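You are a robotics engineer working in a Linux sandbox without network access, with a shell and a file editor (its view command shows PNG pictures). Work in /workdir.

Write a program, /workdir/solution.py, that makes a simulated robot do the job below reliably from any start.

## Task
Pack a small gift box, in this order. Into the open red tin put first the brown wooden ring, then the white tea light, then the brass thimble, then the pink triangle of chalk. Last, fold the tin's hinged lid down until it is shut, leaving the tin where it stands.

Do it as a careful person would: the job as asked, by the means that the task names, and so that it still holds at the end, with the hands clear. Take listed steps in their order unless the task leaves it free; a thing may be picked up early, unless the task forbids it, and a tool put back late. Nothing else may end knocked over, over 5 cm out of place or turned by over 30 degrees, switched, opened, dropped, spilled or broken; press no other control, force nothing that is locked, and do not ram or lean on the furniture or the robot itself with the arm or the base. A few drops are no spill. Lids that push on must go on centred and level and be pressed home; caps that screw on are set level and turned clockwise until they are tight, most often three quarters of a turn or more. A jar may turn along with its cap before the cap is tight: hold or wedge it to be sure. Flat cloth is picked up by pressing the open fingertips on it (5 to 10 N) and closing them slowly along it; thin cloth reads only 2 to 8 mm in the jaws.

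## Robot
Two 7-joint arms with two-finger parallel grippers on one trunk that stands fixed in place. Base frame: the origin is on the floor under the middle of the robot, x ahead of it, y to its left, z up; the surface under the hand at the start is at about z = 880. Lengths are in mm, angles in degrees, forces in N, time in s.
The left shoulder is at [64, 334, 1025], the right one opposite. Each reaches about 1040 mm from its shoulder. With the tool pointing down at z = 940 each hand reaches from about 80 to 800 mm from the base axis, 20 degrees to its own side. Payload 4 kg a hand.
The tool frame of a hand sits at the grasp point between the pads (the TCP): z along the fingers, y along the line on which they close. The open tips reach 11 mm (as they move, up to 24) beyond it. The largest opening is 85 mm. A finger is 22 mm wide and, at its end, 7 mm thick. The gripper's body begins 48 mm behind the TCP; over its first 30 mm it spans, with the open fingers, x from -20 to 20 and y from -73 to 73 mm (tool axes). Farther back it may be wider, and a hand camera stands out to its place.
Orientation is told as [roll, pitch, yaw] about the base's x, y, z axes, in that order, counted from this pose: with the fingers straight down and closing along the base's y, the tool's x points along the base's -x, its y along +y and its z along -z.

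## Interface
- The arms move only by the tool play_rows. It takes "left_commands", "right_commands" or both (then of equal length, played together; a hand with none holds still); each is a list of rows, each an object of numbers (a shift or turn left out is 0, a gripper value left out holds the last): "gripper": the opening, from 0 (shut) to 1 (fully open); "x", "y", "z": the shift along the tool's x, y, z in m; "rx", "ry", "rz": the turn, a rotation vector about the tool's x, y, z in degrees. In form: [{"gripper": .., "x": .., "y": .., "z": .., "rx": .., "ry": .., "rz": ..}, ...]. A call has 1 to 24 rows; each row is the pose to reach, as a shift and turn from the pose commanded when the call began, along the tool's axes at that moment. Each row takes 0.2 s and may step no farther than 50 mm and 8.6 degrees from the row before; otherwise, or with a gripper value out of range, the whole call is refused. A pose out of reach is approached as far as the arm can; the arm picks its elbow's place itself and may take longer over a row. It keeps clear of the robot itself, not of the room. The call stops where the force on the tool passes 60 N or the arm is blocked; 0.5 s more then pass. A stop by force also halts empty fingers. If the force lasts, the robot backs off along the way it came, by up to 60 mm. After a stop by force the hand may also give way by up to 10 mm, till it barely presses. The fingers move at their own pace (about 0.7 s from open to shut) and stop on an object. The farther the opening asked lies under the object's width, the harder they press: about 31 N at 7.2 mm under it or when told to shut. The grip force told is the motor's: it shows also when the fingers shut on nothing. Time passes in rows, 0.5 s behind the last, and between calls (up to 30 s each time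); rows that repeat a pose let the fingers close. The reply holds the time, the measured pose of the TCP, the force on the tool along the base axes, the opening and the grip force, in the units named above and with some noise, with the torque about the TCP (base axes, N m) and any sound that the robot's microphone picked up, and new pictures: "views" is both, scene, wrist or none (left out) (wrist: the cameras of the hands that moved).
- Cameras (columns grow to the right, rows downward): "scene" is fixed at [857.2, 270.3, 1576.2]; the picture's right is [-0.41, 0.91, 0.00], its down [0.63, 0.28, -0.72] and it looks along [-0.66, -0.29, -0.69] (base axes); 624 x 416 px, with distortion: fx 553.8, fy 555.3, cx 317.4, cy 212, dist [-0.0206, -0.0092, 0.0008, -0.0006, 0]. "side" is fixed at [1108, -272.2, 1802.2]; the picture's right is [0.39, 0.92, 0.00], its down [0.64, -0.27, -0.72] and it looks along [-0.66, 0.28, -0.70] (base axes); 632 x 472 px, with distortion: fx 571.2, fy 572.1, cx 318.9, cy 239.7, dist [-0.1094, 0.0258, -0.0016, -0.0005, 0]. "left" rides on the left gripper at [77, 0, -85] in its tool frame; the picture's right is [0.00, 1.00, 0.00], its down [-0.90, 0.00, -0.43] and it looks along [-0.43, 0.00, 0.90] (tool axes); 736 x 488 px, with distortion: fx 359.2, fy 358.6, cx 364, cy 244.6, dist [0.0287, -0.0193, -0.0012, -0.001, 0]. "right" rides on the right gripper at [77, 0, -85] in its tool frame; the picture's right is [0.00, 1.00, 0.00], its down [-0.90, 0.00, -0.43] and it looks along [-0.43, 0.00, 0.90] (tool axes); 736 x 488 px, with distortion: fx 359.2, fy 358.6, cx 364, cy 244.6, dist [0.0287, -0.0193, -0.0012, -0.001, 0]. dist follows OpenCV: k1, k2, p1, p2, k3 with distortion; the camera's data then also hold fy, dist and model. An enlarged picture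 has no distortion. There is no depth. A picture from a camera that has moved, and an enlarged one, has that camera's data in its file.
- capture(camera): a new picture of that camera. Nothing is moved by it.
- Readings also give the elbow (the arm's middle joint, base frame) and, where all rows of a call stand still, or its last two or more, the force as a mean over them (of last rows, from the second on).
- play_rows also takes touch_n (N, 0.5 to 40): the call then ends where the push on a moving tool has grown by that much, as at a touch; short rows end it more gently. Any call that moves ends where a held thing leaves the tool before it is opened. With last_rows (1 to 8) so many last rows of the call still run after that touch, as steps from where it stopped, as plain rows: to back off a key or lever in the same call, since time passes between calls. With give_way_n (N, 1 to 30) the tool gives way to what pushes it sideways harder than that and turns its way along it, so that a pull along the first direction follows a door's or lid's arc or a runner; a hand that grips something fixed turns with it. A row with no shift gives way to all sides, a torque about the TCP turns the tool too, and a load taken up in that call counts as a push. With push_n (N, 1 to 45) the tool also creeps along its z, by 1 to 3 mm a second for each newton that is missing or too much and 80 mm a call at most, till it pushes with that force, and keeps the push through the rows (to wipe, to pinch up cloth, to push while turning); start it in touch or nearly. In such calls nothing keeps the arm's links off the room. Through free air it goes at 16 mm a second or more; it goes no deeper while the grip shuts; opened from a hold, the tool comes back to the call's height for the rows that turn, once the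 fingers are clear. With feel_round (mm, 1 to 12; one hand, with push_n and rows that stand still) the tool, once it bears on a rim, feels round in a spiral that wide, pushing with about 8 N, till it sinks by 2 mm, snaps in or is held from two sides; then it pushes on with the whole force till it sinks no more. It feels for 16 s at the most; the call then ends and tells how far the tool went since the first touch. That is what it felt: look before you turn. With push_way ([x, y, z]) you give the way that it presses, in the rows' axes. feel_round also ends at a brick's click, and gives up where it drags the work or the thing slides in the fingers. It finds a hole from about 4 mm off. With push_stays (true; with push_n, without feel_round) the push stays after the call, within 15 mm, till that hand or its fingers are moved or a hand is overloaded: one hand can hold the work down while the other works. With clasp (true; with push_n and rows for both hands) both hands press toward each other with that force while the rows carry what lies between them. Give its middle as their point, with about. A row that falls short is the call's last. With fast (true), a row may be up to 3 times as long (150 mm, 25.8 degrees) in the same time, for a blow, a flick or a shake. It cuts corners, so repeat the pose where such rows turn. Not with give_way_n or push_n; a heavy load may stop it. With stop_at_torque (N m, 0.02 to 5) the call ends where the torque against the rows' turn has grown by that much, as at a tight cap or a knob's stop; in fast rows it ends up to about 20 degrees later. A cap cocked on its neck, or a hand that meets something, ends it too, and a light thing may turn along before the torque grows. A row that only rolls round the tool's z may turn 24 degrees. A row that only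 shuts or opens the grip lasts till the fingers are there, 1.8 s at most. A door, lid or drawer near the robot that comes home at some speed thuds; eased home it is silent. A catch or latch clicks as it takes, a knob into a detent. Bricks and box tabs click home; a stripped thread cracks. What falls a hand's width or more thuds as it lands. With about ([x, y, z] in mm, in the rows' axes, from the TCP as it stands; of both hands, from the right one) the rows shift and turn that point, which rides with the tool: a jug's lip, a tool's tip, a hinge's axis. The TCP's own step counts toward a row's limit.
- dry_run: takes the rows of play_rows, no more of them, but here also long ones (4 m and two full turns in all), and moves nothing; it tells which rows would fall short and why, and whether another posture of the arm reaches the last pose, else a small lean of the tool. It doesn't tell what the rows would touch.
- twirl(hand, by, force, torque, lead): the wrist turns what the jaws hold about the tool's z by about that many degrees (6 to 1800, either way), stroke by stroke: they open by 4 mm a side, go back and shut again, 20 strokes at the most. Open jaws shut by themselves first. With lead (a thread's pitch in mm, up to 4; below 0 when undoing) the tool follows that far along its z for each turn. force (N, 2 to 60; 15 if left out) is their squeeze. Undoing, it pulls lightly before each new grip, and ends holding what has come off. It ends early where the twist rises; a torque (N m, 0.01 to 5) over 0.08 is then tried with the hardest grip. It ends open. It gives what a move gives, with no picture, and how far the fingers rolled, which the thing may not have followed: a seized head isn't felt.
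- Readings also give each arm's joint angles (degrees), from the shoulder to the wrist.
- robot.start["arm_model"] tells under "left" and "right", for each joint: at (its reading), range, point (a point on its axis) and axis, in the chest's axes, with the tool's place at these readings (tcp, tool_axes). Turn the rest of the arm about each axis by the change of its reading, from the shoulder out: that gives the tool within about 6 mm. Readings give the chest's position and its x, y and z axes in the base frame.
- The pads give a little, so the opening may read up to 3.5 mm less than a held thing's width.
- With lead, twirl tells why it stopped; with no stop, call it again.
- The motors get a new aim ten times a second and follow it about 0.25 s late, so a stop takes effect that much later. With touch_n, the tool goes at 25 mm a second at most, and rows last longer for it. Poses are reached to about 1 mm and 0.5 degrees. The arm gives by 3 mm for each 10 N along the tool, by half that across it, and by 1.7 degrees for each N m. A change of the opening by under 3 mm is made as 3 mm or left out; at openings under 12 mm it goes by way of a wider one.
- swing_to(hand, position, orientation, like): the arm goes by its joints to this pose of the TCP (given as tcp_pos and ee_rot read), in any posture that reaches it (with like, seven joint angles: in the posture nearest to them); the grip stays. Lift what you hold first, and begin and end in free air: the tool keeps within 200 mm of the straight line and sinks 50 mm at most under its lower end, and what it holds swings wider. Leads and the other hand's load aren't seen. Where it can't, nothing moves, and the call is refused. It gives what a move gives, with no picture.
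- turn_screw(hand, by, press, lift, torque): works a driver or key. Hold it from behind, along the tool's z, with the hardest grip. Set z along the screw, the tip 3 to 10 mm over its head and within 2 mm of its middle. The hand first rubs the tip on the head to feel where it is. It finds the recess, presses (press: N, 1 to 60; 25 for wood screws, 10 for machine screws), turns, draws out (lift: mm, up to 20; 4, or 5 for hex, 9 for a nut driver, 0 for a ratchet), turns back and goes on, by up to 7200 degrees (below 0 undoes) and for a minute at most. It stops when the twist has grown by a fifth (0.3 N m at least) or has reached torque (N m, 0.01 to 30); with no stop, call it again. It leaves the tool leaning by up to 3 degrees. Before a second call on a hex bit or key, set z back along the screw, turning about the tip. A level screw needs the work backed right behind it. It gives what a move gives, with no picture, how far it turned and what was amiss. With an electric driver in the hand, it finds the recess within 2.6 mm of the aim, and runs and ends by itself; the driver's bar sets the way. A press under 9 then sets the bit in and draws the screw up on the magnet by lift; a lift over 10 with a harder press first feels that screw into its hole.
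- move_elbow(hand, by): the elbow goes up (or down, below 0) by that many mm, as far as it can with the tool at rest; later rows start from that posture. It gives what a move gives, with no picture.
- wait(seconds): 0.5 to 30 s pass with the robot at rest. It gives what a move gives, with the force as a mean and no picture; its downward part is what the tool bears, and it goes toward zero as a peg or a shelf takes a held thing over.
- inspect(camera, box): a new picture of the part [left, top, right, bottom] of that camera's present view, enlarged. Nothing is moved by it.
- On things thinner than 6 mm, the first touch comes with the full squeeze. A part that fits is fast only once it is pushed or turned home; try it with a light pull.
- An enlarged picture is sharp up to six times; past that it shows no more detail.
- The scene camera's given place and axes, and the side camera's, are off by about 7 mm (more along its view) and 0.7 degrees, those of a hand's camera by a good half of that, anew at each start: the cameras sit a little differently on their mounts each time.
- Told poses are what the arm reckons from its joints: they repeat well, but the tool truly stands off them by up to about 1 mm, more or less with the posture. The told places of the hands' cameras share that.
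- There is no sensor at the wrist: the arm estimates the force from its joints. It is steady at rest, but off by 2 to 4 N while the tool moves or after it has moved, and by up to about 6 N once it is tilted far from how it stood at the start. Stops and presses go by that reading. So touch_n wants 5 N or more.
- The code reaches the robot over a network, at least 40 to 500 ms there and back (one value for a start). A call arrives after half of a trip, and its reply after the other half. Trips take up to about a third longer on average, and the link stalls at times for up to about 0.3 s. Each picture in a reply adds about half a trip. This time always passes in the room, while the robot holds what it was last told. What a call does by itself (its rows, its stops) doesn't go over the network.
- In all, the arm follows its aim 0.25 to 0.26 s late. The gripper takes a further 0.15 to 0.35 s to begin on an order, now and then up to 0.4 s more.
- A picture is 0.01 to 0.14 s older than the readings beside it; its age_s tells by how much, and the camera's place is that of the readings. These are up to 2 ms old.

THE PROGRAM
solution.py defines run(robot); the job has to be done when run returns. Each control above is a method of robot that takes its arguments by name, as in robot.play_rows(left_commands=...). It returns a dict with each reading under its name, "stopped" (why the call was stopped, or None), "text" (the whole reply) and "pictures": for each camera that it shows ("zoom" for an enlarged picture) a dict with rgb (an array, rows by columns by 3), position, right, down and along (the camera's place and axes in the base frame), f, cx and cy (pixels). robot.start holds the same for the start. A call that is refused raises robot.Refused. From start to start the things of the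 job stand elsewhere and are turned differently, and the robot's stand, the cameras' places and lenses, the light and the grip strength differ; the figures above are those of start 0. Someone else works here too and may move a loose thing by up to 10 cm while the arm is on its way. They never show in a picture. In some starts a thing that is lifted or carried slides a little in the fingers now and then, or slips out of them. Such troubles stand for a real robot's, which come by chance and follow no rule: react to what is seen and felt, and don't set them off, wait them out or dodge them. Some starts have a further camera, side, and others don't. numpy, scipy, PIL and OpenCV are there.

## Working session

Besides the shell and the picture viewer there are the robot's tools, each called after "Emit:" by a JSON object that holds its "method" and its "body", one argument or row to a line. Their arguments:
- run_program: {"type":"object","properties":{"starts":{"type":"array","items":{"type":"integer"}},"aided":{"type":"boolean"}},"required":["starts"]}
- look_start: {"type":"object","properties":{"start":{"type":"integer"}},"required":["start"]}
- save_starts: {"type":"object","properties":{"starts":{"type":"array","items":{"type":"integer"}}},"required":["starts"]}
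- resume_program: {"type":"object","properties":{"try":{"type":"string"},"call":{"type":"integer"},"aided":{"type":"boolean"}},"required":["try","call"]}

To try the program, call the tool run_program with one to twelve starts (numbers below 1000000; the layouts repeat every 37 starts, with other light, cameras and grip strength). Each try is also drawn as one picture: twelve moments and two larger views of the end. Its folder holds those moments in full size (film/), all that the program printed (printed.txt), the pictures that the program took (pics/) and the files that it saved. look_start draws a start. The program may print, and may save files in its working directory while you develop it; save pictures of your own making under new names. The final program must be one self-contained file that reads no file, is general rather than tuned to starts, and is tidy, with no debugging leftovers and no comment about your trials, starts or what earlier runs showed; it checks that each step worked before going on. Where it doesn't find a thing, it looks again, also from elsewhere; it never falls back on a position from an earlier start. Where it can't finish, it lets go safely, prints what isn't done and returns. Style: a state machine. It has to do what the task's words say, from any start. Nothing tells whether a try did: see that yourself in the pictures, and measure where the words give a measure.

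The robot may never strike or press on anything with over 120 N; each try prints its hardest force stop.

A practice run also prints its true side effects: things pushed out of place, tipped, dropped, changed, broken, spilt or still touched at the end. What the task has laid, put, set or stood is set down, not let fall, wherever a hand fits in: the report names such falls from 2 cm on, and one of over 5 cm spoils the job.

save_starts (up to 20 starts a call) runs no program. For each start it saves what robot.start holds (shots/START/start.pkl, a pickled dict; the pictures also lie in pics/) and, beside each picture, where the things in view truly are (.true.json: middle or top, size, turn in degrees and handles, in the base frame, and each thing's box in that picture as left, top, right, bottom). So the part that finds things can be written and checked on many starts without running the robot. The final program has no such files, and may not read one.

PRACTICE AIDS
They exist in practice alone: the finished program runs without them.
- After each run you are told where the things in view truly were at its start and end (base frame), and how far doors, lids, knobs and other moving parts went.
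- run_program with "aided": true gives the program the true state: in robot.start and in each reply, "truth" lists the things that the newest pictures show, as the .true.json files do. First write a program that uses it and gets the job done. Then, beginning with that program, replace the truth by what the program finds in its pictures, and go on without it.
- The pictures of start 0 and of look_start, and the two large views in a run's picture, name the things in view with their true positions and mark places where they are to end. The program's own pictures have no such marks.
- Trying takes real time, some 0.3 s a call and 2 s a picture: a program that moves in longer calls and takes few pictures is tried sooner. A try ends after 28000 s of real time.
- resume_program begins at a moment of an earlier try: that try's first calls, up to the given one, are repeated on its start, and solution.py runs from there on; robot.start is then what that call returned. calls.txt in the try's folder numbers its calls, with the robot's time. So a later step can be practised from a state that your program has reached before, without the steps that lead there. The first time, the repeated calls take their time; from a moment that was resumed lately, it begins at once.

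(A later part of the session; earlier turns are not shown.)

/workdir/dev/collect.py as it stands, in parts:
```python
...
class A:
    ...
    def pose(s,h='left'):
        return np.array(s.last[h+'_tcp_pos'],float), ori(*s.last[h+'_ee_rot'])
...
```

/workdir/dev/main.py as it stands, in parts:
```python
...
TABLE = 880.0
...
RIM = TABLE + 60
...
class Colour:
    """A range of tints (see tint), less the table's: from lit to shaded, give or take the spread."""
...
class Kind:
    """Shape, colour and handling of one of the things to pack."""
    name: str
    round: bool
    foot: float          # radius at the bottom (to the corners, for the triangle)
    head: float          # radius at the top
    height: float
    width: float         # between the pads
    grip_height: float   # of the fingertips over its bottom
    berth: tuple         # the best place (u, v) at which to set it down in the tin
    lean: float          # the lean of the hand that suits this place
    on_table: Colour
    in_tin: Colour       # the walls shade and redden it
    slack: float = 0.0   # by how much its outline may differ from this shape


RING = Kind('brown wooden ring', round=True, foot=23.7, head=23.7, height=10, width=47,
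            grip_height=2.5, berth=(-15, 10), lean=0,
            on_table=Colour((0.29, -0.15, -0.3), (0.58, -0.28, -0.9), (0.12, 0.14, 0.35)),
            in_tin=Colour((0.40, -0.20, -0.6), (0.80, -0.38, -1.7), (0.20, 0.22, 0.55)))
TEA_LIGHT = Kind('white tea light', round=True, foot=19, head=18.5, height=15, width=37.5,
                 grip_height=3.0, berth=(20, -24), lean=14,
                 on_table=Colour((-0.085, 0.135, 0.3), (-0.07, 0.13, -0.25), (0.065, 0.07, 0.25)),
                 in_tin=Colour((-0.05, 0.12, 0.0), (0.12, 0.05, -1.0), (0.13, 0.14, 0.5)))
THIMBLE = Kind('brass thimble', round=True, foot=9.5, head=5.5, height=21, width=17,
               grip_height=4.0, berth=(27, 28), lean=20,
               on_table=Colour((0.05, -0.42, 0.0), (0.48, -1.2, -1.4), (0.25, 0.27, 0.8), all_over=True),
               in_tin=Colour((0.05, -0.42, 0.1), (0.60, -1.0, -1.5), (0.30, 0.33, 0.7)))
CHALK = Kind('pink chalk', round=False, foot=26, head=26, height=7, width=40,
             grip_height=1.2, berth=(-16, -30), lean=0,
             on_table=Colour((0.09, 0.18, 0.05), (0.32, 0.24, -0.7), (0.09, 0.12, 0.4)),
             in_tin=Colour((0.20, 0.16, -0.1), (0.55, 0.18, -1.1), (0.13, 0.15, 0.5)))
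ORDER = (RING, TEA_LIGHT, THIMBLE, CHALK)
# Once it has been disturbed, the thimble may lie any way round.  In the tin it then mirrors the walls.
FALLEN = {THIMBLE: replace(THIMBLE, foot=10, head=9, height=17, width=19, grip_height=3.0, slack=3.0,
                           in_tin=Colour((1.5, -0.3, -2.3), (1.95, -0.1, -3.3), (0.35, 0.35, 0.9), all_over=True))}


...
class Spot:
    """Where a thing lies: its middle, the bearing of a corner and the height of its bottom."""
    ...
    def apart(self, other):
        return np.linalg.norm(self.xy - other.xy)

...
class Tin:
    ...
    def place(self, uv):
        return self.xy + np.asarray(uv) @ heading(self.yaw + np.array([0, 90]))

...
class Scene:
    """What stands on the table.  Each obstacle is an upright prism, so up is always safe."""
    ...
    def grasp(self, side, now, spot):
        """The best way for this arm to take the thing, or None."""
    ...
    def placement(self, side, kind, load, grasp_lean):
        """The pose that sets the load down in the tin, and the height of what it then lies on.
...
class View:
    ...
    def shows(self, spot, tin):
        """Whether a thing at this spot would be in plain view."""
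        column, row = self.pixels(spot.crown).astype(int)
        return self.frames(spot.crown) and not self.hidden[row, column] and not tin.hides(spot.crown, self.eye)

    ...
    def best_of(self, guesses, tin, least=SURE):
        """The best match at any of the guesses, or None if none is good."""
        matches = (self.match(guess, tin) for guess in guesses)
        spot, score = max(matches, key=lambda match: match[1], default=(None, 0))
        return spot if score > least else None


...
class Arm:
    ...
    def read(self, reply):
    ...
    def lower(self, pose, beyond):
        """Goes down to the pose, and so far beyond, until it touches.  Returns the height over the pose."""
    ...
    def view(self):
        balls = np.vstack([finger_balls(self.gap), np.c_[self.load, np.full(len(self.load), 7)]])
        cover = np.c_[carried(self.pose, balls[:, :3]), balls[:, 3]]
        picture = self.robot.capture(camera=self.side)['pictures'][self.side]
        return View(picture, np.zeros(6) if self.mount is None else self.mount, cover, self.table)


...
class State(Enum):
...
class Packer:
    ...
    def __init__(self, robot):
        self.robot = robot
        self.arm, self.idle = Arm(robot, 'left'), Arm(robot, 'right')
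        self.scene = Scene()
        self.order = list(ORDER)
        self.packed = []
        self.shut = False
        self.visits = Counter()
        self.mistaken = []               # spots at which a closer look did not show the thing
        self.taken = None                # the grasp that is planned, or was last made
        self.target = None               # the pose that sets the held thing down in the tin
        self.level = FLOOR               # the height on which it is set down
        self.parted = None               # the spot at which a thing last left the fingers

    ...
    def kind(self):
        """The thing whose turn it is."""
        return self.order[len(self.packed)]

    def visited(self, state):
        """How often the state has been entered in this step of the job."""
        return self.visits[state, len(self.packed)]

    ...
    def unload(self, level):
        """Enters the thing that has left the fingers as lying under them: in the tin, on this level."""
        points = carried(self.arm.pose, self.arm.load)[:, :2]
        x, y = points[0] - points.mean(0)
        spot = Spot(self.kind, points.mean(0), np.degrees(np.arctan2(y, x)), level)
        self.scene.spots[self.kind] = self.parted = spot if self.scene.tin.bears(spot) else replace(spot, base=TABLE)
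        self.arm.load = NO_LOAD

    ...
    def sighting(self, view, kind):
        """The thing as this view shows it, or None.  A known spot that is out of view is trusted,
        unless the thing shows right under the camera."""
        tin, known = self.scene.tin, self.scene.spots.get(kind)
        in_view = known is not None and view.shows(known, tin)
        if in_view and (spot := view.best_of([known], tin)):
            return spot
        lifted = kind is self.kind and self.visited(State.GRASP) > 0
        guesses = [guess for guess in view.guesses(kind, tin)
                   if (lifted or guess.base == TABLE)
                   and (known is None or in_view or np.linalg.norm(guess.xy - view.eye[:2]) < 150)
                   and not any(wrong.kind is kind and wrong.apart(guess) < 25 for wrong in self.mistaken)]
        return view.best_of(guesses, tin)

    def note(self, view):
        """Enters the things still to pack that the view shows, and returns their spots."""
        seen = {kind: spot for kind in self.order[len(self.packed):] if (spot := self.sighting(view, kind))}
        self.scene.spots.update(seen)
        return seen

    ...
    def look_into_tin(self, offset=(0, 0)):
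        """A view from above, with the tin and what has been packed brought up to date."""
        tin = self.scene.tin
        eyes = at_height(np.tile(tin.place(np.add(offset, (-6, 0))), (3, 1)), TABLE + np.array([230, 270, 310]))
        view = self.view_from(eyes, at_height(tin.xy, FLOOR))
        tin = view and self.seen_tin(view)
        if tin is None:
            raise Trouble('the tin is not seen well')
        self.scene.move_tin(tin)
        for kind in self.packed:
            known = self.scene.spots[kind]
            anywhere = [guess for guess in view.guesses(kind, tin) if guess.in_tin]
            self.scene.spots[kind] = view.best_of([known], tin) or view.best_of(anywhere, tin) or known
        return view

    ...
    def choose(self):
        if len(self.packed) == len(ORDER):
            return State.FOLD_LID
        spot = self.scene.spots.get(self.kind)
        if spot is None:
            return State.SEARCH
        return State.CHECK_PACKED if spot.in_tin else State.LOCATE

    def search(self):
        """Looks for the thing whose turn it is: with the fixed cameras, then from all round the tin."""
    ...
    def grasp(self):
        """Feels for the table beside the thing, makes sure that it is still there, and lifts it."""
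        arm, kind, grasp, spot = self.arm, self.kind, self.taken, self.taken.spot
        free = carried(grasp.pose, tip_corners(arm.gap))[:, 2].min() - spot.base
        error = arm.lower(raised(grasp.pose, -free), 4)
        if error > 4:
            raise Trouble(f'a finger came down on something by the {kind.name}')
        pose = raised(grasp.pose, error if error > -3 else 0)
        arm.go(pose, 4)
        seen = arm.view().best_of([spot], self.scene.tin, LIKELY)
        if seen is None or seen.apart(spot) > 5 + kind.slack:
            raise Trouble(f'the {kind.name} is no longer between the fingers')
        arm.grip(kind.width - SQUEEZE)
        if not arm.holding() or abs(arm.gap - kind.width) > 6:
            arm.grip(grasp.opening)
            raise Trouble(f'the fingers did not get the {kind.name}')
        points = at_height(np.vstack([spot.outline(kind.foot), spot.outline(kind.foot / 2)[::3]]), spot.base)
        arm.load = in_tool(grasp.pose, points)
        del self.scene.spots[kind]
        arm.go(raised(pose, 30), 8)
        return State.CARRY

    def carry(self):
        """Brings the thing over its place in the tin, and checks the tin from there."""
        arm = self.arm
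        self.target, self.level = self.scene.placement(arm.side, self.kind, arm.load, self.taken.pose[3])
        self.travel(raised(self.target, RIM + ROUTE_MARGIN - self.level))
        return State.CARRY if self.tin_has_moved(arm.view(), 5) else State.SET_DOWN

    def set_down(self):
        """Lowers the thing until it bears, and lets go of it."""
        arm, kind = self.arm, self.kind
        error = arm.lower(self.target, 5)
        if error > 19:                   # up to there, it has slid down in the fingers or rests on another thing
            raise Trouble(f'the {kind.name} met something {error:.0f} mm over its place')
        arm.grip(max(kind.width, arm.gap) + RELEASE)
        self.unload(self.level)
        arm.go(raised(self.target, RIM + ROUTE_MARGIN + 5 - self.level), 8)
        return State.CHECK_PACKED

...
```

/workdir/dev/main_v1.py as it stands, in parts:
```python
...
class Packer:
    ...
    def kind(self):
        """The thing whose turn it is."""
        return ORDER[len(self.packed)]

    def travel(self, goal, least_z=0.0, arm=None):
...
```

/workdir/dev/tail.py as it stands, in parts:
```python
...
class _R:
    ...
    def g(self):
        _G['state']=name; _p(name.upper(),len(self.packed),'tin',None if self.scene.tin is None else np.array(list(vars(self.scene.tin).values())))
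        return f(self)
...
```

```bash
cd /workdir/dev; cp main.py main_v2.py; python - <<'EOF'
s=open('main.py').read()
def rep(a,b,n=1):
    global s
    assert s.count(a)==n,(a,s.count(a))
    s=s.replace(a,b)
rep('''    slack: float = 0.0   # by how much its outline may differ from this shape
''','''    slack: float = 0.0   # by how much its outline may differ from this shape

    def __eq__(self, other):
        """It is the same thing whichever way up it lies."""
        return self.name == other.name

    def __hash__(self):
        return hash(self.name)
''')
rep('''# Once it has been disturbed, the thimble may lie any way round.  In the tin it then mirrors the walls.
FALLEN = {THIMBLE: replace(THIMBLE, foot=10, head=9, height=17, width=19, grip_height=3.0, slack=3.0,
                           in_tin=Colour((1.5, -0.3, -2.3), (1.95, -0.1, -3.3), (0.35, 0.35, 0.9), all_over=True))}
''','''# Once it has been handled, the thimble may lie on its side.  In the tin it then mirrors the walls.
FALLEN_THIMBLE = replace(THIMBLE, foot=10, head=9, height=16, width=18, grip_height=3.0, slack=2.0,
                         in_tin=Colour((1.5, -0.3, -2.3), (1.95, -0.1, -3.3), (0.35, 0.35, 0.9), all_over=True))
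''')
rep('''        self.order = list(ORDER)
''','')
rep('''        return self.order[len(self.packed)]
''','''        return ORDER[len(self.packed)]
''')
rep('''        spot = Spot(self.kind, points.mean(0), np.degrees(np.arctan2(y, x)), level)
''','''        spot = Spot(self.taken.spot.kind, points.mean(0), np.degrees(np.arctan2(y, x)), level)
''')
rep('''        tin, known = self.scene.tin, self.scene.spots.get(kind)
        in_view = known is not None and view.shows(known, tin)
        if in_view and (spot := view.best_of([known], tin)):
            return spot
        lifted = kind is self.kind and self.visited(State.GRASP) > 0
        guesses = [guess for guess in view.guesses(kind, tin)
                   if (lifted or guess.base == TABLE)
                   and (known is None or in_view or np.linalg.norm(guess.xy - view.eye[:2]) < 150)
                   and not any(wrong.kind is kind and wrong.apart(guess) < 25 for wrong in self.mistaken)]
''','''        tin, known = self.scene.tin, self.scene.spots.get(kind)
        handled = kind == self.kind and self.visited(State.GRASP) > 0
        shapes = (THIMBLE, FALLEN_THIMBLE) if handled and kind == THIMBLE else (kind,)
        in_view = known is not None and view.shows(known, tin)
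        if in_view and (spot := view.best_of([replace(known, kind=shape) for shape in shapes], tin)):
            return spot
        guesses = [guess for shape in shapes for guess in view.guesses(shape, tin)
                   if (handled or guess.base == TABLE)
                   and (known is None or in_view or np.linalg.norm(guess.xy - view.eye[:2]) < 150)
                   and not any(wrong.kind == kind and wrong.apart(guess) < 25 for wrong in self.mistaken)]
''')
rep('''for kind in self.order[len(self.packed):] if''','''for kind in ORDER[len(self.packed):] if''')
rep('''            anywhere = [guess for guess in view.guesses(kind, tin) if guess.in_tin]''','''            anywhere = [guess for guess in view.guesses(known.kind, tin) if guess.in_tin]''')
rep('''        arm, kind, grasp, spot = self.arm, self.kind, self.taken, self.taken.spot
''','''        arm, grasp, spot, kind = self.arm, self.taken, self.taken.spot, self.taken.spot.kind
''')
rep('''        arm = self.arm
        self.target, self.level = self.scene.placement(arm.side, self.kind, arm.load, self.taken.pose[3])
''','''        arm, grasp = self.arm, self.taken
        self.target, self.level = self.scene.placement(arm.side, grasp.spot.kind, arm.load, grasp.pose[3])
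''')
rep('''        arm, kind = self.arm, self.kind
        error = arm.lower(self.target, 5)''','''        arm, kind = self.arm, self.taken.spot.kind
        error = arm.lower(self.target, 5)''')
rep('''        if len(self.packed) == len(ORDER):
            return State.CHECK_LID
        if self.kind in FALLEN and self.visited(State.GRASP):
            spot = scene.spots.pop(self.kind, None) or self.parted or self.taken.spot
            self.order[len(self.packed)] = FALLEN[self.kind]
            scene.spots[self.kind] = replace(spot, kind=self.kind)
        return State.CHOOSE
''','''        return State.CHECK_LID if len(self.packed) == len(ORDER) else State.CHOOSE
''')
open('main.py','w').write(s)
EOF
cat tail.py; cat build.sh; cat tplan.py | head -60; grep -n "order" main.py
```

```text
# ======================= development only =======================
import pickle as _pk
_N={FALLEN[THIMBLE]:'thimble',RING:'cedar ring',TEA_LIGHT:'tea light',THIMBLE:'thimble',CHALK:'tailors chalk'}
_G={'n':0,'state':'','truth':None,'t':0,'P':None}
_log=open('log.txt','w')
def _p(*a): print(f"{_G['t']:6.1f}",*a,file=_log,flush=True)
np.set_printoptions(precision=1,suppress=True,linewidth=200)
def _tr(r):
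    t=r.get('truth')
    if t is not None: _G['truth']=t.get('things',t) if isinstance(t,dict) else t
class _R:
    def __init__(s,r): s.r=r; s.start=r.start; s.Refused=r.Refused
    def capture(s,camera):
        r=s.r.capture(camera=camera); _tr(r); P=_G['P']; a=P.arm
        _pk.dump({'pic':r['pictures'][camera],'truth':_G['truth'],'cam':camera,'state':_G['state'],'pose':a.pose,'gap':a.gap,'load':a.load,'mount':a.mount,
                  'tin':None if P.scene.tin is None else vars(P.scene.tin),'tint':a.table,'npacked':len(P.packed),
                  'spots':{k.name:(v.xy,v.yaw,v.base) for k,v in P.scene.spots.items()}},open(f"s{_G['n']:03d}_{_G['state']}_{camera}.pkl",'wb'))
        _p('   pic',_G['n'],camera); _G['n']+=1
        return r
    def play_rows(s,**k):
        r=s.r.play_rows(**k); _tr(r); _G['t']=r['t']; h='left' if 'left_commands' in k else 'right'
        heard=[l for l in r['text'].splitlines() if 'heard' in l]
        _p('  ',h[0],len(k[h+'_commands']),{a:b for a,b in k.items() if 'comm' not in a} or '',r[h+'_tcp_pos'],r[h+'_ee_rot'],'F',r[h+'_force'],'gap',r[h+'_finger_gap'],r[h+'_grip_force'],'j',np.round(r[h+'_joint angles']).astype(int),(r['stopped'] or '').replace('the force on the tool changed by as much as was asked','TOUCH')[:150],heard or '')
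        return r
    def __getattr__(s,n): return getattr(s.r,n)
def _wrap(name):
    f=getattr(Packer,name)
    def g(self):
        _G['state']=name; _p(name.upper(),len(self.packed),'tin',None if self.scene.tin is None else np.array(list(vars(self.scene.tin).values())))
        return f(self)
    setattr(Packer,name,g)
for _s in State:
    if _s is not State.DONE: _wrap(_s.name.lower())
_best=View.best_of; _match=View.match; _fit=View.fit_tin
def _m(self,g,tin):
    r=_match(self,g,tin); _G['sc'].append(round(float(r[1]),2)); return r
View.match=_m
def _f(self,g,o=None):
    r=_fit(self,g,o)
    if o is None: _p('     fit',np.array(list(vars(r[0]).values())),round(r[1],2))
    return r
View.fit_tin=_f
def _b(self,guesses,tin,least=SURE):
    _G['sc']=[]; r=_best(self,guesses,tin,least)
    if guesses and (r is not None or len(guesses)==1):
        kind=guesses[0].kind; t=[x for x in _G['truth'] or [] if x['name']==_N[kind]]; e=''
        if t:
            xy=np.array(t[0]['centre'][:2],float)-(0 if kind.round else 6.7*heading(t[0]['yaw']+90)); e=(xy,t[0]['centre'][2],t[0]['tilt'],'err',round(float(np.linalg.norm(xy-(r or guesses[0]).xy)),1))
        _p('     see',kind.name.split()[-1],None if r is None else (r.xy,round(r.yaw),r.base),_G['sc'],e)
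    return r
View.best_of=_b
def run(robot):
    _tr(robot.start); P=Packer(_R(robot)); _G['P']=P; P.run()
#!/bin/bash
# build.sh dev|cheat|final
cd /workdir/dev
case $1 in
 final) cp main.py ../solution.py;;
 cheat) (cat main.py; echo "CHEAT=True"; cat tail.py) > ../solution.py;;
 *) (cat main.py; echo "CHEAT=False"; cat tail.py) > ../solution.py;;
esac
python -m py_compile ../solution.py && echo ok
import sys,time; sys.path.insert(0,'/workdir/dev')
from main import *
np.set_printoptions(precision=1,suppress=True,linewidth=200)
tin=Tin(500,0,0,92); sc=Scene(tin)
for kind in ORDER:
    sp=Spot(kind,np.array([330.,50.]),yaw=90 if len(sys.argv)<2 else -90); sc.spots[kind]=sp
    g=sc.grasp('left',np.zeros(6),sp)
    load=in_tool(g.pose,at_height(np.vstack([sp.outline(kind.foot),sp.outline(kind.foot/2)[::3]]),sp.base))
    t=time.time(); p,level=sc.placement('left',kind,load,g.pose[3])
    c=carried(p,load).mean(0)
    print(kind.name,g.pose,g.opening,'->',p-[500,0,0,0,0,0],level,tin.local(c[:2]),sc.without(kind).clearance(p,hand_balls(kind.width+RELEASE,load)).round(1),round(time.time()-t,2))
    sc.spots[kind]=Spot(kind,c[:2],sp.yaw+p[5]-g.pose[5],level)
    if kind is RING: sc.spots[kind].xy[1]=36.5
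320:    order = np.argsort(costs, kind='stable')
321:    for start in range(0, len(order), 200):
322:        batch = order[start:start + 200]
```

```bash
cd /workdir/dev; sed -i "s/_N={FALLEN\[THIMBLE\]:'thimble',/_N={/" tail.py; sed -i 's/(r.xy,round(r.yaw),r.base)/(r.xy,round(r.yaw),r.base,r.kind.slack)/' tail.py; ./build.sh dev
cat > thug.py <<'EOF'
import sys,time; sys.path.insert(0,'/workdir/dev')
from main import *
np.set_printoptions(precision=0,suppress=True,linewidth=200)
tin=Tin(500,-50,0,92)
for kind in (RING,TEA_LIGHT,FALLEN_THIMBLE,CHALK):
  for gap in (1,8):
    out=[]
    r=(kind.foot if kind.round else 20)+gap
    for name,uv in (('front',(-45-r,0)),('left',(0,65+r)),('right',(0,-65-r)),('back',(45+r,0)),('backL',(45+r,50))):
        for yaw in ((0,) if kind.round else (30,)):
            sp=Spot(kind,tin.place(uv),yaw); sc=Scene(tin,{kind:sp})
            t=time.time(); g=sc.grasp('left',np.zeros(6),sp); g2=None
            if g is None: g2=sc.grasp('right',np.zeros(6),sp)
            out.append(f"{name}:{'-' if g is None else (int(g.cost),int(g.pose[3]),int(g.pose[5]),g.opening)}{'' if g2 is None else 'R'} {time.time()-t:.1f}s")
    print(kind.name,gap,out)
for uv,yaw in (((-40,55),0),((-40,0),30),((0,60),10),((-38,-58),70),((30,60),70)):
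    sp=Spot(CHALK,tin.place(uv),yaw,RIM); sc=Scene(tin,{CHALK:sp}); t=time.time(); g=sc.grasp('left',np.zeros(6),sp)
    print('rim',uv,None if g is None else (g.pose,g.cost,g.opening),round(time.time()-t,1))
EOF
python thug.py
```

```text
ok
brown wooden ring 1 ['front:(7, 7, 0, 63) 0.0s', 'left:(18, 7, 270, 63) 0.0s', 'right:(17, 0, 90, 63) 0.0s', 'back:-R 0.7s', 'backL:(214, 26, 220, 55) 0.4s']
brown wooden ring 8 ['front:(0, 0, 0, 63) 0.0s', 'left:(11, 0, 270, 63) 0.0s', 'right:(5, 0, 90, 63) 0.0s', 'back:-R 0.6s', 'backL:(92, 20, 210, 57) 0.3s']
white tea light 1 ['front:(6, 20, 0, 53.5) 0.0s', 'left:(17, 20, 270, 53.5) 0.0s', 'right:(24, 7, 90, 53.5) 0.1s', 'back:- 0.7s', 'backL:- 0.8s']
white tea light 8 ['front:(0, 14, 0, 53.5) 0.0s', 'left:(11, 14, 260, 53.5) 0.0s', 'right:(23, 7, 80, 53.5) 0.1s', 'back:-R 0.7s', 'backL:(194, 20, 210, 45.5) 0.4s']
brass thimble 1 ['front:(50, 26, 0, 34) 0.1s', 'left:(61, 26, 270, 34) 0.2s', 'right:(80, 7, 90, 28) 0.3s', 'back:- 0.7s', 'backL:- 0.8s']
brass thimble 8 ['front:(12, 20, 0, 34) 0.0s', 'left:(23, 20, 270, 34) 0.1s', 'right:(30, 7, 90, 34) 0.1s', 'back:- 0.7s', 'backL:- 0.8s']
pink chalk 1 ['front:(40, 6, 0, 56) 0.0s', 'left:(127, 18, 300, 50) 0.0s', 'right:- 0.1s', 'back:- 0.1s', 'backL:- 0.1s']
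pink chalk 8 ['front:(10, 0, 0, 56) 0.0s', 'left:(77, 18, 300, 56) 0.0s', 'right:(101, 12, 60, 50) 0.1s', 'back:-R 0.1s', 'backL:- 0.1s']
rim (-40, 55) (array([457.,  11., 963.,   0.,   0.,  30.]), np.float64(1.75), 56) 0.0
rim (-40, 0) (array([454., -47., 963.,   0.,   0.,  60.]), np.float64(3.5), 56) 0.0
rim (0, 60) (array([498.,   4., 963.,   0.,   0., -20.]), np.float64(11.166666666666666), 56) 0.0
rim (-38, -58) (array([ 464., -102.,  963.,    0.,    0.,  -20.]), np.float64(1.1666666666666665), 56) 0.0
rim (30, 60) (array([528.,  18., 965.,  12.,   0., -20.]), np.float64(37.166666666666664), 56) 0.0
```

Emit:
{"method": "run_program", "body": {
  "starts": [20,25,9],
  "aided": true
}}

```text
start 20: the program ran to its end; ended at 271 s after 151 calls; force stops 0; side effects: none; picture: runs/016_start20/film.png
truly, at the start (base frame, mm): cedar ring middle [346.0, -109.0, 885.0], turned 164.0 degrees; red hinged tin top [550.0, 0.0, 884.0], turned -90.0 degrees; tea light middle [340.0, 88.0, 887.0], turned 4.0 degrees; thimble middle [356.0, 38.0, 890.0], turned -83.0 degrees; tailors chalk middle [676.0, 131.0, 883.0], turned -179.0 degrees; red hinged tin lid middle [601.0, 0.0, 988.0], turned to 92.0 degrees (shut 0.0, open 105.0); red hinged tin middle [550.0, 0.0, 910.0], turned -90.0 degrees; striped tea towel middle [550.0, -310.0, 881.0], its own corners [[770.0, -446.0, 881.0], [741.0, -146.0, 881.0], [339.0, -180.0, 881.0], [368.0, -480.0, 881.0]], 100% lying open
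truly, at the end (base frame, mm): cedar ring middle [535.0, 39.0, 889.0], turned 61.0 degrees; tea light middle [567.0, -18.0, 891.0], turned -115.0 degrees; thimble middle [580.0, 28.0, 894.0], turned 175.0 degrees; tailors chalk middle [527.0, -34.0, 887.0], turned 118.0 degrees; red hinged tin lid middle [549.0, 1.0, 943.0], turned to -0.0 degrees (shut 0.0, open 105.0); ironing press plug middle [355.0, -560.0, 928.0], turned 90.0 degrees
truly, parts that move: red hinged tin lid turns from 0 (shut) to 105 (open) degrees: 92 at the start, -0 to 92 on the way, -0 at the end
CARRY: the thing slipped out of the fingers
All four things are in the tin, and its lid is shut.

start 25: the program ran to its end; ended at 248 s after 195 calls; force stops 0; side effects: tealight is still touched; tealight was dropped, not set down; picture: runs/016_start25/film.png
truly, at the start (base frame, mm): cedar ring middle [335.0, 17.0, 885.0], turned 56.0 degrees; red hinged tin top [550.0, -50.0, 884.0], turned -90.0 degrees; tea light middle [420.0, 43.0, 887.0], turned 132.0 degrees; thimble middle [363.0, 137.0, 890.0], turned 138.0 degrees; tailors chalk middle [684.0, 100.0, 883.0], turned -87.0 degrees; red hinged tin lid middle [601.0, -50.0, 988.0], turned to 92.0 degrees (shut 0.0, open 105.0); red hinged tin middle [550.0, -50.0, 910.0], turned -90.0 degrees; striped tea towel middle [549.0, -360.0, 881.0], its own corners [[769.0, -496.0, 881.0], [741.0, -196.0, 881.0], [339.0, -230.0, 881.0], [368.0, -530.0, 881.0]], 100% lying open
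truly, at the end (base frame, mm): cedar ring middle [534.0, -15.0, 889.0], turned -63.0 degrees; red hinged tin top [550.0, -50.0, 884.0], turned -90.0 degrees; tea light middle [99.0, -176.0, 747.0], turned -162.0 degrees; thimble middle [363.0, 137.0, 890.0], turned 138.0 degrees; tailors chalk middle [684.0, 100.0, 883.0], turned -87.0 degrees; red hinged tin lid middle [602.0, -50.0, 988.0], turned to 92.0 degrees (shut 0.0, open 105.0); ironing press plug middle [355.0, -610.0, 928.0], turned 90.0 degrees
truly, parts that move: red hinged tin lid turns from 0 (shut) to 105 (open) degrees: 92 at the start, 92 to 92 on the way, 92 at the end
GRASP: the fingers did not get the white tea light
GRASP: the fingers did not get the white tea light
GRASP: the thing slipped out of the fingers
LOCATE: the left arm fell short
LOCATE: the left arm fell short
LOCATE: the left arm fell short
LOCATE: the left arm fell short
LOCATE: the left arm fell short
LOCATE: the left arm fell short
LOCATE: the left arm fell short
LOCATE: the left arm fell short
LOCATE: the left arm fell short
LOCATE: the left arm fell short
LOCATE: the left arm fell short
Not done: the white tea light is not in the tin; the brass thimble is not in the tin; the pink chalk is not in the tin; the lid is not shut

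start 9: the program ran to its end; ended at 259 s after 133 calls; force stops 0; side effects: none; picture: runs/016_start9/film.png
truly, at the start (base frame, mm): cedar ring middle [331.0, -32.0, 885.0], turned -59.0 degrees; red hinged tin top [500.0, -50.0, 884.0], turned -90.0 degrees; tea light middle [595.0, 17.0, 887.0], turned 30.0 degrees; thimble middle [450.0, 41.0, 890.0], turned -160.0 degrees; tailors chalk middle [371.0, 39.0, 883.0], turned -100.0 degrees; red hinged tin lid middle [551.0, -50.0, 988.0], turned to 92.0 degrees (shut 0.0, open 105.0); striped tea towel middle [499.0, -360.0, 881.0], its own corners [[719.0, -496.0, 881.0], [691.0, -196.0, 881.0], [289.0, -230.0, 881.0], [318.0, -530.0, 881.0]], 100% lying open; red hinged tin middle [500.0, -50.0, 910.0], turned -90.0 degrees
truly, at the end (base frame, mm): cedar ring middle [486.0, -8.0, 889.0], turned 160.0 degrees; tea light middle [518.0, -65.0, 891.0], turned 165.0 degrees; thimble middle [529.0, -12.0, 894.0], turned -70.0 degrees; tailors chalk middle [491.0, -80.0, 887.0], turned -118.0 degrees; red hinged tin lid middle [499.0, -44.0, 943.0], turned to -0.0 degrees (shut 0.0, open 105.0); ironing press plug middle [305.0, -610.0, 928.0], turned 90.0 degrees; striped tea towel middle [499.0, -360.0, 881.0], its own corners [[719.0, -496.0, 881.0], [691.0, -196.0, 881.0], [289.0, -230.0, 881.0], [318.0, -530.0, 881.0]], 100% lying open
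truly, parts that move: red hinged tin lid turns from 0 (shut) to 105 (open) degrees: 92 at the start, -0 to 92 on the way, -0 at the end
All four things are in the tin, and its lid is shut.
```

```bash
cd /workdir/runs; ls | tail -8; grep -n "" 016_start25/log.txt | sed -n '/CHOOSE 1/,$p' | cut -c1-230 | head -120
```

```text
011_start20
012_start20
013_start20
014_start20
015_start20
016_start20
016_start25
016_start9
80:  77.1 CHOOSE 1 tin [551.1 -48.9   0.7  91.7]
81:  77.1 LOCATE 1 tin [551.1 -48.9   0.7  91.7]
82:  79.3    l 6  [412.4, 67.8, 1074.6] [-0.1, 0.1, 120.3] F [-1.6, -0.8, -1.9] gap 0.0 16.0 j [33 18 -5 80  2 82 22]  
83:  79.3    pic 11 left
84:  79.3      fit [553.3 -48.6   0.9  91.7] 0.73
85:  79.3      see light (array([419.7,  43.5]), 0, 880.0, 0.0) [0.68] (array([420.,  43.]), 887.0, 0, 'err', 0.6)
86:  81.0    l 3  [372.5, 69.2, 1067.0] [-15.0, 9.6, 117.2] F [2.3, -1.3, -0.5] gap 0.0 15.9 j [ 42   4  -8 101  15  63   7]  
87:  81.0    pic 12 left
88:  81.0      fit [553.4 -48.6   1.3  91.7] 0.95
89:  81.0      see light (array([419.5,  42.7]), 0, 880.0, 0.0) [0.98] (array([420.,  43.]), 887.0, 0, 'err', 0.6)
90:  81.0      see chalk (array([677.4, 103.3]), 4, 880.0, 0.0) [0.88] (array([677.3,  99.6]), 883.0, 0, 'err', 3.7)
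91:  81.0 APPROACH 1 tin [551.1 -48.9   0.7  91.7]
92:  82.8    l 1  [373.2, 70.0, 1067.2] [-15.0, 9.6, 117.2] F [-1.1, -1.2, -0.8] gap 53.3 0.0 j [ 41   4  -8 101  15  63   7]  
93:  84.7    l 6  [422.0, 37.9, 946.8] [-0.3, -14.0, 120.2] F [-0.2, -1.0, 0.6] gap 53.3 0.1 j [39 36 -5 77  7 81 14]  
94:  84.7    pic 13 left
95:  84.7      see light (array([419.3,  45. ]), 0, 880.0, 0.0) [0.99] (array([420.,  43.]), 887.0, 0, 'err', 2.1)
96:  84.7      see thimble (array([360.3, 139.2]), 0, 880.0, 0.0) [0.57] (array([363., 137.]), 890.0, 0, 'err', 3.5)
97:  84.7      see light (array([419.3,  45. ]), 0, 880.0, 0.0) [0.99] (array([420.,  43.]), 887.0, 0, 'err', 2.1)
98:  84.7 GRASP 1 tin [551.1 -48.9   0.7  91.7]
99:  85.8    l 1  [422.3, 40.2, 946.9] [0.1, -14.1, 120.1] F [-1.3, -1.3, -1.8] gap 53.3 0.1 j [38 36 -5 77  7 81 15]  
100:  88.0    l 8 {'touch_n': 6.0} [422.3, 40.5, 913.7] [0.1, -14.2, 120.1] F [0.4, -0.8, -0.5] gap 53.3 0.1 j [38 38 -5 80  8 76 14]  
101:  90.3    l 8 {'touch_n': 6.0} [421.8, 40.6, 902.4] [0.0, -14.1, 119.6] F [-0.9, 0.1, 0.1] gap 53.3 0.1 j [38 38 -6 81  8 74 14] stopped in row 8 (left hand): TOUCH; the commanded pose now lies on the row's line, as far along 
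102:  91.3    l 2  [422.1, 40.0, 907.8] [-0.3, -13.5, 120.2] F [1.3, -2.0, -1.3] gap 53.3 0.1 j [38 38 -5 81  8 74 14]  
103:  91.3    pic 14 left
104:  91.3      see light (array([418.8,  45.9]), 0, 880.0, 0.0) [0.96] (array([420.,  43.]), 887.0, 0, 'err', 3.1)
105:  92.9    l 1  [422.1, 40.0, 907.9] [-0.3, -13.5, 120.2] F [1.3, -2.1, -1.3] gap 36.6 7.3 j [38 38 -5 81  8 74 14]  
106:  95.7    l 1  [422.1, 40.0, 907.9] [-0.3, -13.5, 120.2] F [1.3, -2.0, -1.2] gap 53.3 0.0 j [38 38 -5 81  8 74 14]  
107:  95.7 RECOVER 1 tin [551.1 -48.9   0.7  91.7]
108:  96.7    l 2  [422.0, 40.0, 923.1] [-0.3, -13.4, 120.2] F [-1.0, -1.1, -0.5] gap 53.6 0.1 j [38 37 -6 80  8 77 14]  
109:  96.7 CHOOSE 1 tin [551.1 -48.9   0.7  91.7]
110:  96.7 LOCATE 1 tin [551.1 -48.9   0.7  91.7]
111:  99.3    l 6  [419.9, 71.4, 1073.2] [0.3, -0.4, 119.9] F [0.4, 0.3, -0.8] gap 53.3 0.1 j [30 19 -8 79  2 83 22]  
112:  99.3    pic 15 left
113:  99.3      fit [553.  -49.1   0.7  91.7] 0.73
114:  99.3      see light (array([420.1,  43.3]), 0, 880.0, 0.0) [0.7] (array([420.,  43.]), 887.0, 0, 'err', 0.3)
115:  99.3      see thimble (array([361.3, 136.3]), 0, 880.0, 0.0) [0.64] (array([363., 137.]), 890.0, 0, 'err', 1.9)
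116: 101.1    l 3  [372.4, 69.9, 1066.8] [-15.5, 10.1, 117.3] F [1.1, -0.4, -0.2] gap 53.3 0.0 j [ 39   4 -11 101  16  62   6]  
117: 101.1    pic 16 left
118: 101.1      fit [553.2 -48.8   1.3  91.7] 0.94
119: 101.1      see light (array([420.1,  43. ]), 0, 880.0, 0.0) [0.87] (array([420.,  43.]), 887.0, 0, 'err', 0.1)
120: 101.1      see thimble (array([360.8, 136.1]), 0, 880.0, 0.0) [0.66] (array([363., 137.]), 890.0, 0, 'err', 2.4)
121: 101.1      see chalk (array([676.8, 103.1]), 4, 880.0, 0.0) [0.87] (array([677.3,  99.6]), 883.0, 0, 'err', 3.5)
122: 101.1 APPROACH 1 tin [551.1 -48.9   0.7  91.7]
123: 104.0    l 6  [422.8, 39.4, 947.8] [0.3, -14.2, 120.0] F [0.3, -1.4, 0.6] gap 53.3 0.0 j [ 36  36 -10  76   9  82  13]  
124: 104.0    pic 17 left
125: 104.0      see light (array([419.7,  45. ]), 0, 880.0, 0.0) [0.99] (array([420.,  43.]), 887.0, 0, 'err', 2.0)
126: 104.0      see thimble (array([360.3, 138.8]), 0, 880.0, 0.0) [0.57] (array([363., 137.]), 890.0, 0, 'err', 3.2)
127: 104.0      see light (array([419.7,  45. ]), 0, 880.0, 0.0) [0.99] (array([420.,  43.]), 887.0, 0, 'err', 2.0)
128: 104.0 GRASP 1 tin [551.1 -48.9   0.7  91.7]
129: 105.0    l 1  [422.1, 40.6, 947.8] [-0.2, -14.1, 120.1] F [-0.4, -1.7, -0.3] gap 53.3 0.1 j [ 36  36 -10  77  10  82  13]  
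130: 107.2    l 8 {'touch_n': 6.0} [422.5, 40.4, 914.4] [-0.2, -14.1, 120.1] F [-0.1, -1.6, -0.3] gap 53.3 0.1 j [ 36  38 -10  80  10  77  12]  
131: 109.8    l 9 {'touch_n': 6.0} [421.9, 40.2, 902.3] [0.2, -13.9, 120.0] F [0.2, -0.5, 1.5] gap 53.6 0.2 j [ 36  39 -10  81  10  75  12] stopped in row 9 (left hand): TOUCH; the commanded pose now lies on the row's line, as far
132: 110.9    l 2  [423.1, 40.5, 907.0] [0.3, -13.8, 120.0] F [-1.2, 0.3, -0.5] gap 53.3 0.0 j [ 36  38 -10  80  10  75  12]  
133: 110.9    pic 18 left
134: 110.9      see light (array([419.,  46.]), 0, 880.0, 0.0) [0.96] (array([420.,  43.]), 887.0, 0, 'err', 3.2)
135: 112.9    l 1  [423.1, 40.5, 907.1] [0.2, -13.8, 120.0] F [-1.4, 0.2, -0.6] gap 36.6 7.8 j [ 36  38 -10  80  10  75  12]  
136: 115.7    l 1  [423.1, 40.5, 907.0] [0.2, -13.8, 120.0] F [-1.5, 0.4, -0.7] gap 53.3 0.0 j [ 36  38 -10  80  10  75  12]  
137: 115.7 RECOVER 1 tin [551.1 -48.9   0.7  91.7]
138: 116.8    l 2  [423.1, 40.5, 923.5] [0.2, -13.8, 120.0] F [0.0, -1.6, 0.5] gap 53.3 0.1 j [ 36  37 -10  79  10  78  13]  
139: 116.8 CHOOSE 1 tin [551.1 -48.9   0.7  91.7]
140: 116.8 LOCATE 1 tin [551.1 -48.9   0.7  91.7]
141: 118.7    l 6  [419.6, 71.8, 1075.5] [0.0, -0.1, 120.1] F [-1.8, -0.5, -0.5] gap 53.3 0.0 j [ 27  19 -12  79   4  83  21]  
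142: 118.7    pic 19 left
143: 118.7      fit [551.1 -48.9   0.7  91.7] 0.0
144: 118.7      see light (array([421. ,  43.8]), 0, 880.0, 0.0) [0.99] (array([421.,  44.]), 887.0, 0, 'err', 0.2)
145: 118.7      see thimble (array([361. , 136.6]), 0, 880.0, 0.0) [0.65] (array([363., 137.]), 890.0, 0, 'err', 2.0)
146: 122.8    l 3  [373.3, 71.0, 1066.1] [-15.2, 9.7, 117.2] F [1.1, -1.1, 0.2] gap 53.3 0.0 j [ 35   5 -15 101  16  62   6]  
147: 122.8    pic 20 left
148: 122.8      fit [553.7 -48.8   1.4  91.7] 0.93
149: 122.8      see light (array([421.4,  43.7]), 0, 880.0, 0.0) [0.7] (array([421.,  44.]), 887.0, 0, 'err', 0.5)
150: 122.8      see thimble (array([361. , 136.2]), 0, 880.0, 0.0) [0.67] (array([363., 137.]), 890.0, 0, 'err', 2.1)
151: 122.8      see chalk (array([677.4, 103.3]), 4, 880.0, 0.0) [0.85] (array([677.3,  99.6]), 883.0, 0, 'err', 3.6)
152: 122.8 APPROACH 1 tin [551.1 -48.9   0.7  91.7]
153: 125.0    l 6  [424.6, 38.7, 947.3] [-0.1, -14.0, 119.8] F [-0.7, -0.9, -0.8] gap 53.3 0.2 j [ 34  37 -14  76  12  82  11]  
154: 125.0    pic 21 left
155: 125.0      see light (array([420.5,  45.3]), 0, 880.0, 0.0) [0.99] (array([421.,  44.]), 887.0, 0, 'err', 1.4)
156: 125.0      see thimble (array([360.3, 138.4]), 0, 880.0, 0.0) [0.57] (array([363., 137.]), 890.0, 0, 'err', 3.1)
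157: 125.0      see light (array([420.5,  45.3]), 0, 880.0, 0.0) [0.99] (array([421.,  44.]), 887.0, 0, 'err', 1.4)
158: 125.0 GRASP 1 tin [551.1 -48.9   0.7  91.7]
159: 126.0    l 1  [423.1, 40.7, 947.0] [-0.1, -14.1, 120.4] F [0.1, -2.0, 0.2] gap 53.3 0.1 j [ 34  36 -14  77  12  82  11]  
160: 128.2    l 8 {'touch_n': 6.0} [423.5, 40.4, 914.2] [-0.1, -14.1, 119.9] F [-2.9, -1.9, 0.5] gap 53.3 0.0 j [ 34  38 -13  80  12  77  11]  
161: 130.7    l 9 {'touch_n': 6.0} [422.9, 40.6, 902.2] [0.0, -14.1, 119.8] F [0.8, -1.6, 1.3] gap 53.3 0.0 j [ 34  39 -13  80  12  75  10] stopped in row 9 (left hand): TOUCH; the commanded pose now lies on the row's line, as far
162: 131.7    l 2  [423.0, 40.6, 907.5] [-0.1, -14.1, 119.9] F [-0.9, -1.3, -0.9] gap 53.3 0.1 j [ 34  39 -13  80  12  76  10]  
163: 131.7    pic 22 left
164: 131.7      see light (array([419.7,  46.7]), 0, 880.0, 0.0) [0.97] (array([421.,  44.]), 887.0, 0, 'err', 3.0)
165: 133.1    l 1  [423.1, 40.6, 907.6] [0.0, -13.8, 120.2] F [-2.0, -0.4, -0.3] gap 36.6 8.1 j [ 34  39 -13  80  12  76  10]  
166: 135.2    l 4  [422.9, 40.6, 936.9] [0.0, -13.8, 120.2] F [1.2, -1.1, -0.1] gap 36.6 7.6 j [ 34  37 -14  78  12  80  11]  
167: 135.2 RECOVER 1 tin [551.1 -48.9   0.7  91.7]
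168: 135.2 CHOOSE 1 tin [551.1 -48.9   0.7  91.7]
169: 135.2 LOCATE 1 tin [551.1 -48.9   0.7  91.7]
170: 140.3    l 6  [421.9, 72.4, 1075.9] [-0.1, -0.1, 119.8] F [1.6, -0.1, -0.3] gap 36.6 7.5 j [ 24  19 -16  78   5  83  20]  
171: 140.3    pic 23 left
172: 140.3      fit [553.2 -49.    0.8  91.7] 0.7
173: 140.3      see light None [0.02] (array([423.,  72.]), 1055.0, 14, 'err', 26.9)
174: 140.3      see thimble None [0.3] (array([363., 137.]), 890.0, 0, 'err', 3.1)
175: 140.3      see thimble None [0.3] (array([363., 137.]), 890.0, 0, 'err', 13.8)
176: 144.2    l 4  [398.3, 109.6, 1066.2] [15.3, 9.5, 137.9] F [-1.2, -1.2, -1.6] gap 36.6 7.0 j [  8  11 -13  94 -16  73  26]  
177: 144.2    pic 24 left
178: 144.2      fit [551.1 -48.9   0.7  91.7] 0.0
179: 144.2      see light None [0.03] (array([398., 103.]), 1047.0, 28, 'err', 61.9)
180: 144.2      see light (array([ 215.1, -194.7]), 0, 880.0, 0.0) [0.66, 0.53, 0.42] (array([398., 103.]), 1047.0, 28, 'err', 349.4)
181: 144.2      see thimble (array([361.7, 137.4]), 0, 880.0, 0.0) [0.58] (array([363., 137.]), 890.0, 0, 'err', 1.4)
182: 147.6    l 8  [191.0, -129.6, 1065.3] [15.2, 9.6, 137.3] F [0.1, -0.5, -0.6] gap 36.3 7.2 j [ 46  14 -28  91  -2  60 -28]  
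183: 147.6    pic 25 left
184: 147.6      fit [551.1 -48.9   0.7  91.7] 0.0
185: 147.6      see light None [0.0] (array([ 190., -137.]), 1044.0, 26, 'err', 63.0)
186: 147.6      see light (array([ 141.9, -268.6]), 0, 880.0, 0.0) [0.54] (array([ 190., -137.]), 1044.0, 26, 'err', 140.1)
187: 149.2    l 3  [120.0, -203.9, 1067.0] [15.5, 9.9, 137.8] F [-2.0, 0.6, -0.2] gap 36.3 7.0 j [ 61  22 -28  82   6  62 -44]  
188: 149.2    pic 26 left
189: 149.2      fit [551.1 -48.9   0.7  91.7] 0.0
190: 149.2      see light None [0.22] (array([ 119., -212.]), 1045.0, 26, 'err', 61.1)
191: 149.2 SEARCH 1 tin [551.1 -48.9   0.7  91.7]
192: 149.2    pic 27 scene
193: 149.2      see light (array([ 240.5, -256.1]), 0, 880.0, 0.0) [0.54, 0.43, 0.34] (array([ 119., -212.]), 1045.0, 26, 'err', 129.2)
194: 149.2 CHOOSE 1 tin [551.1 -48.9   0.7  91.7]
195: 149.2 LOCATE 1 tin [551.1 -48.9   0.7  91.7]
196: 151.2    l 4  [149.0, -186.7, 1063.5] [-0.3, 9.9, 150.0] F [-0.1, 0.3, -0.4] gap 36.3 7.2 j [ 74  27 -20  71  18  80 -63]  
197: 151.2    pic 28 left
198: 151.2      fit [551.1 -48.9   0.7  91.7] 0.0
199: 151.2      see light None [0.02] (array([ 153., -189.]), 1040.0, 21, 'err', 110.3)
```

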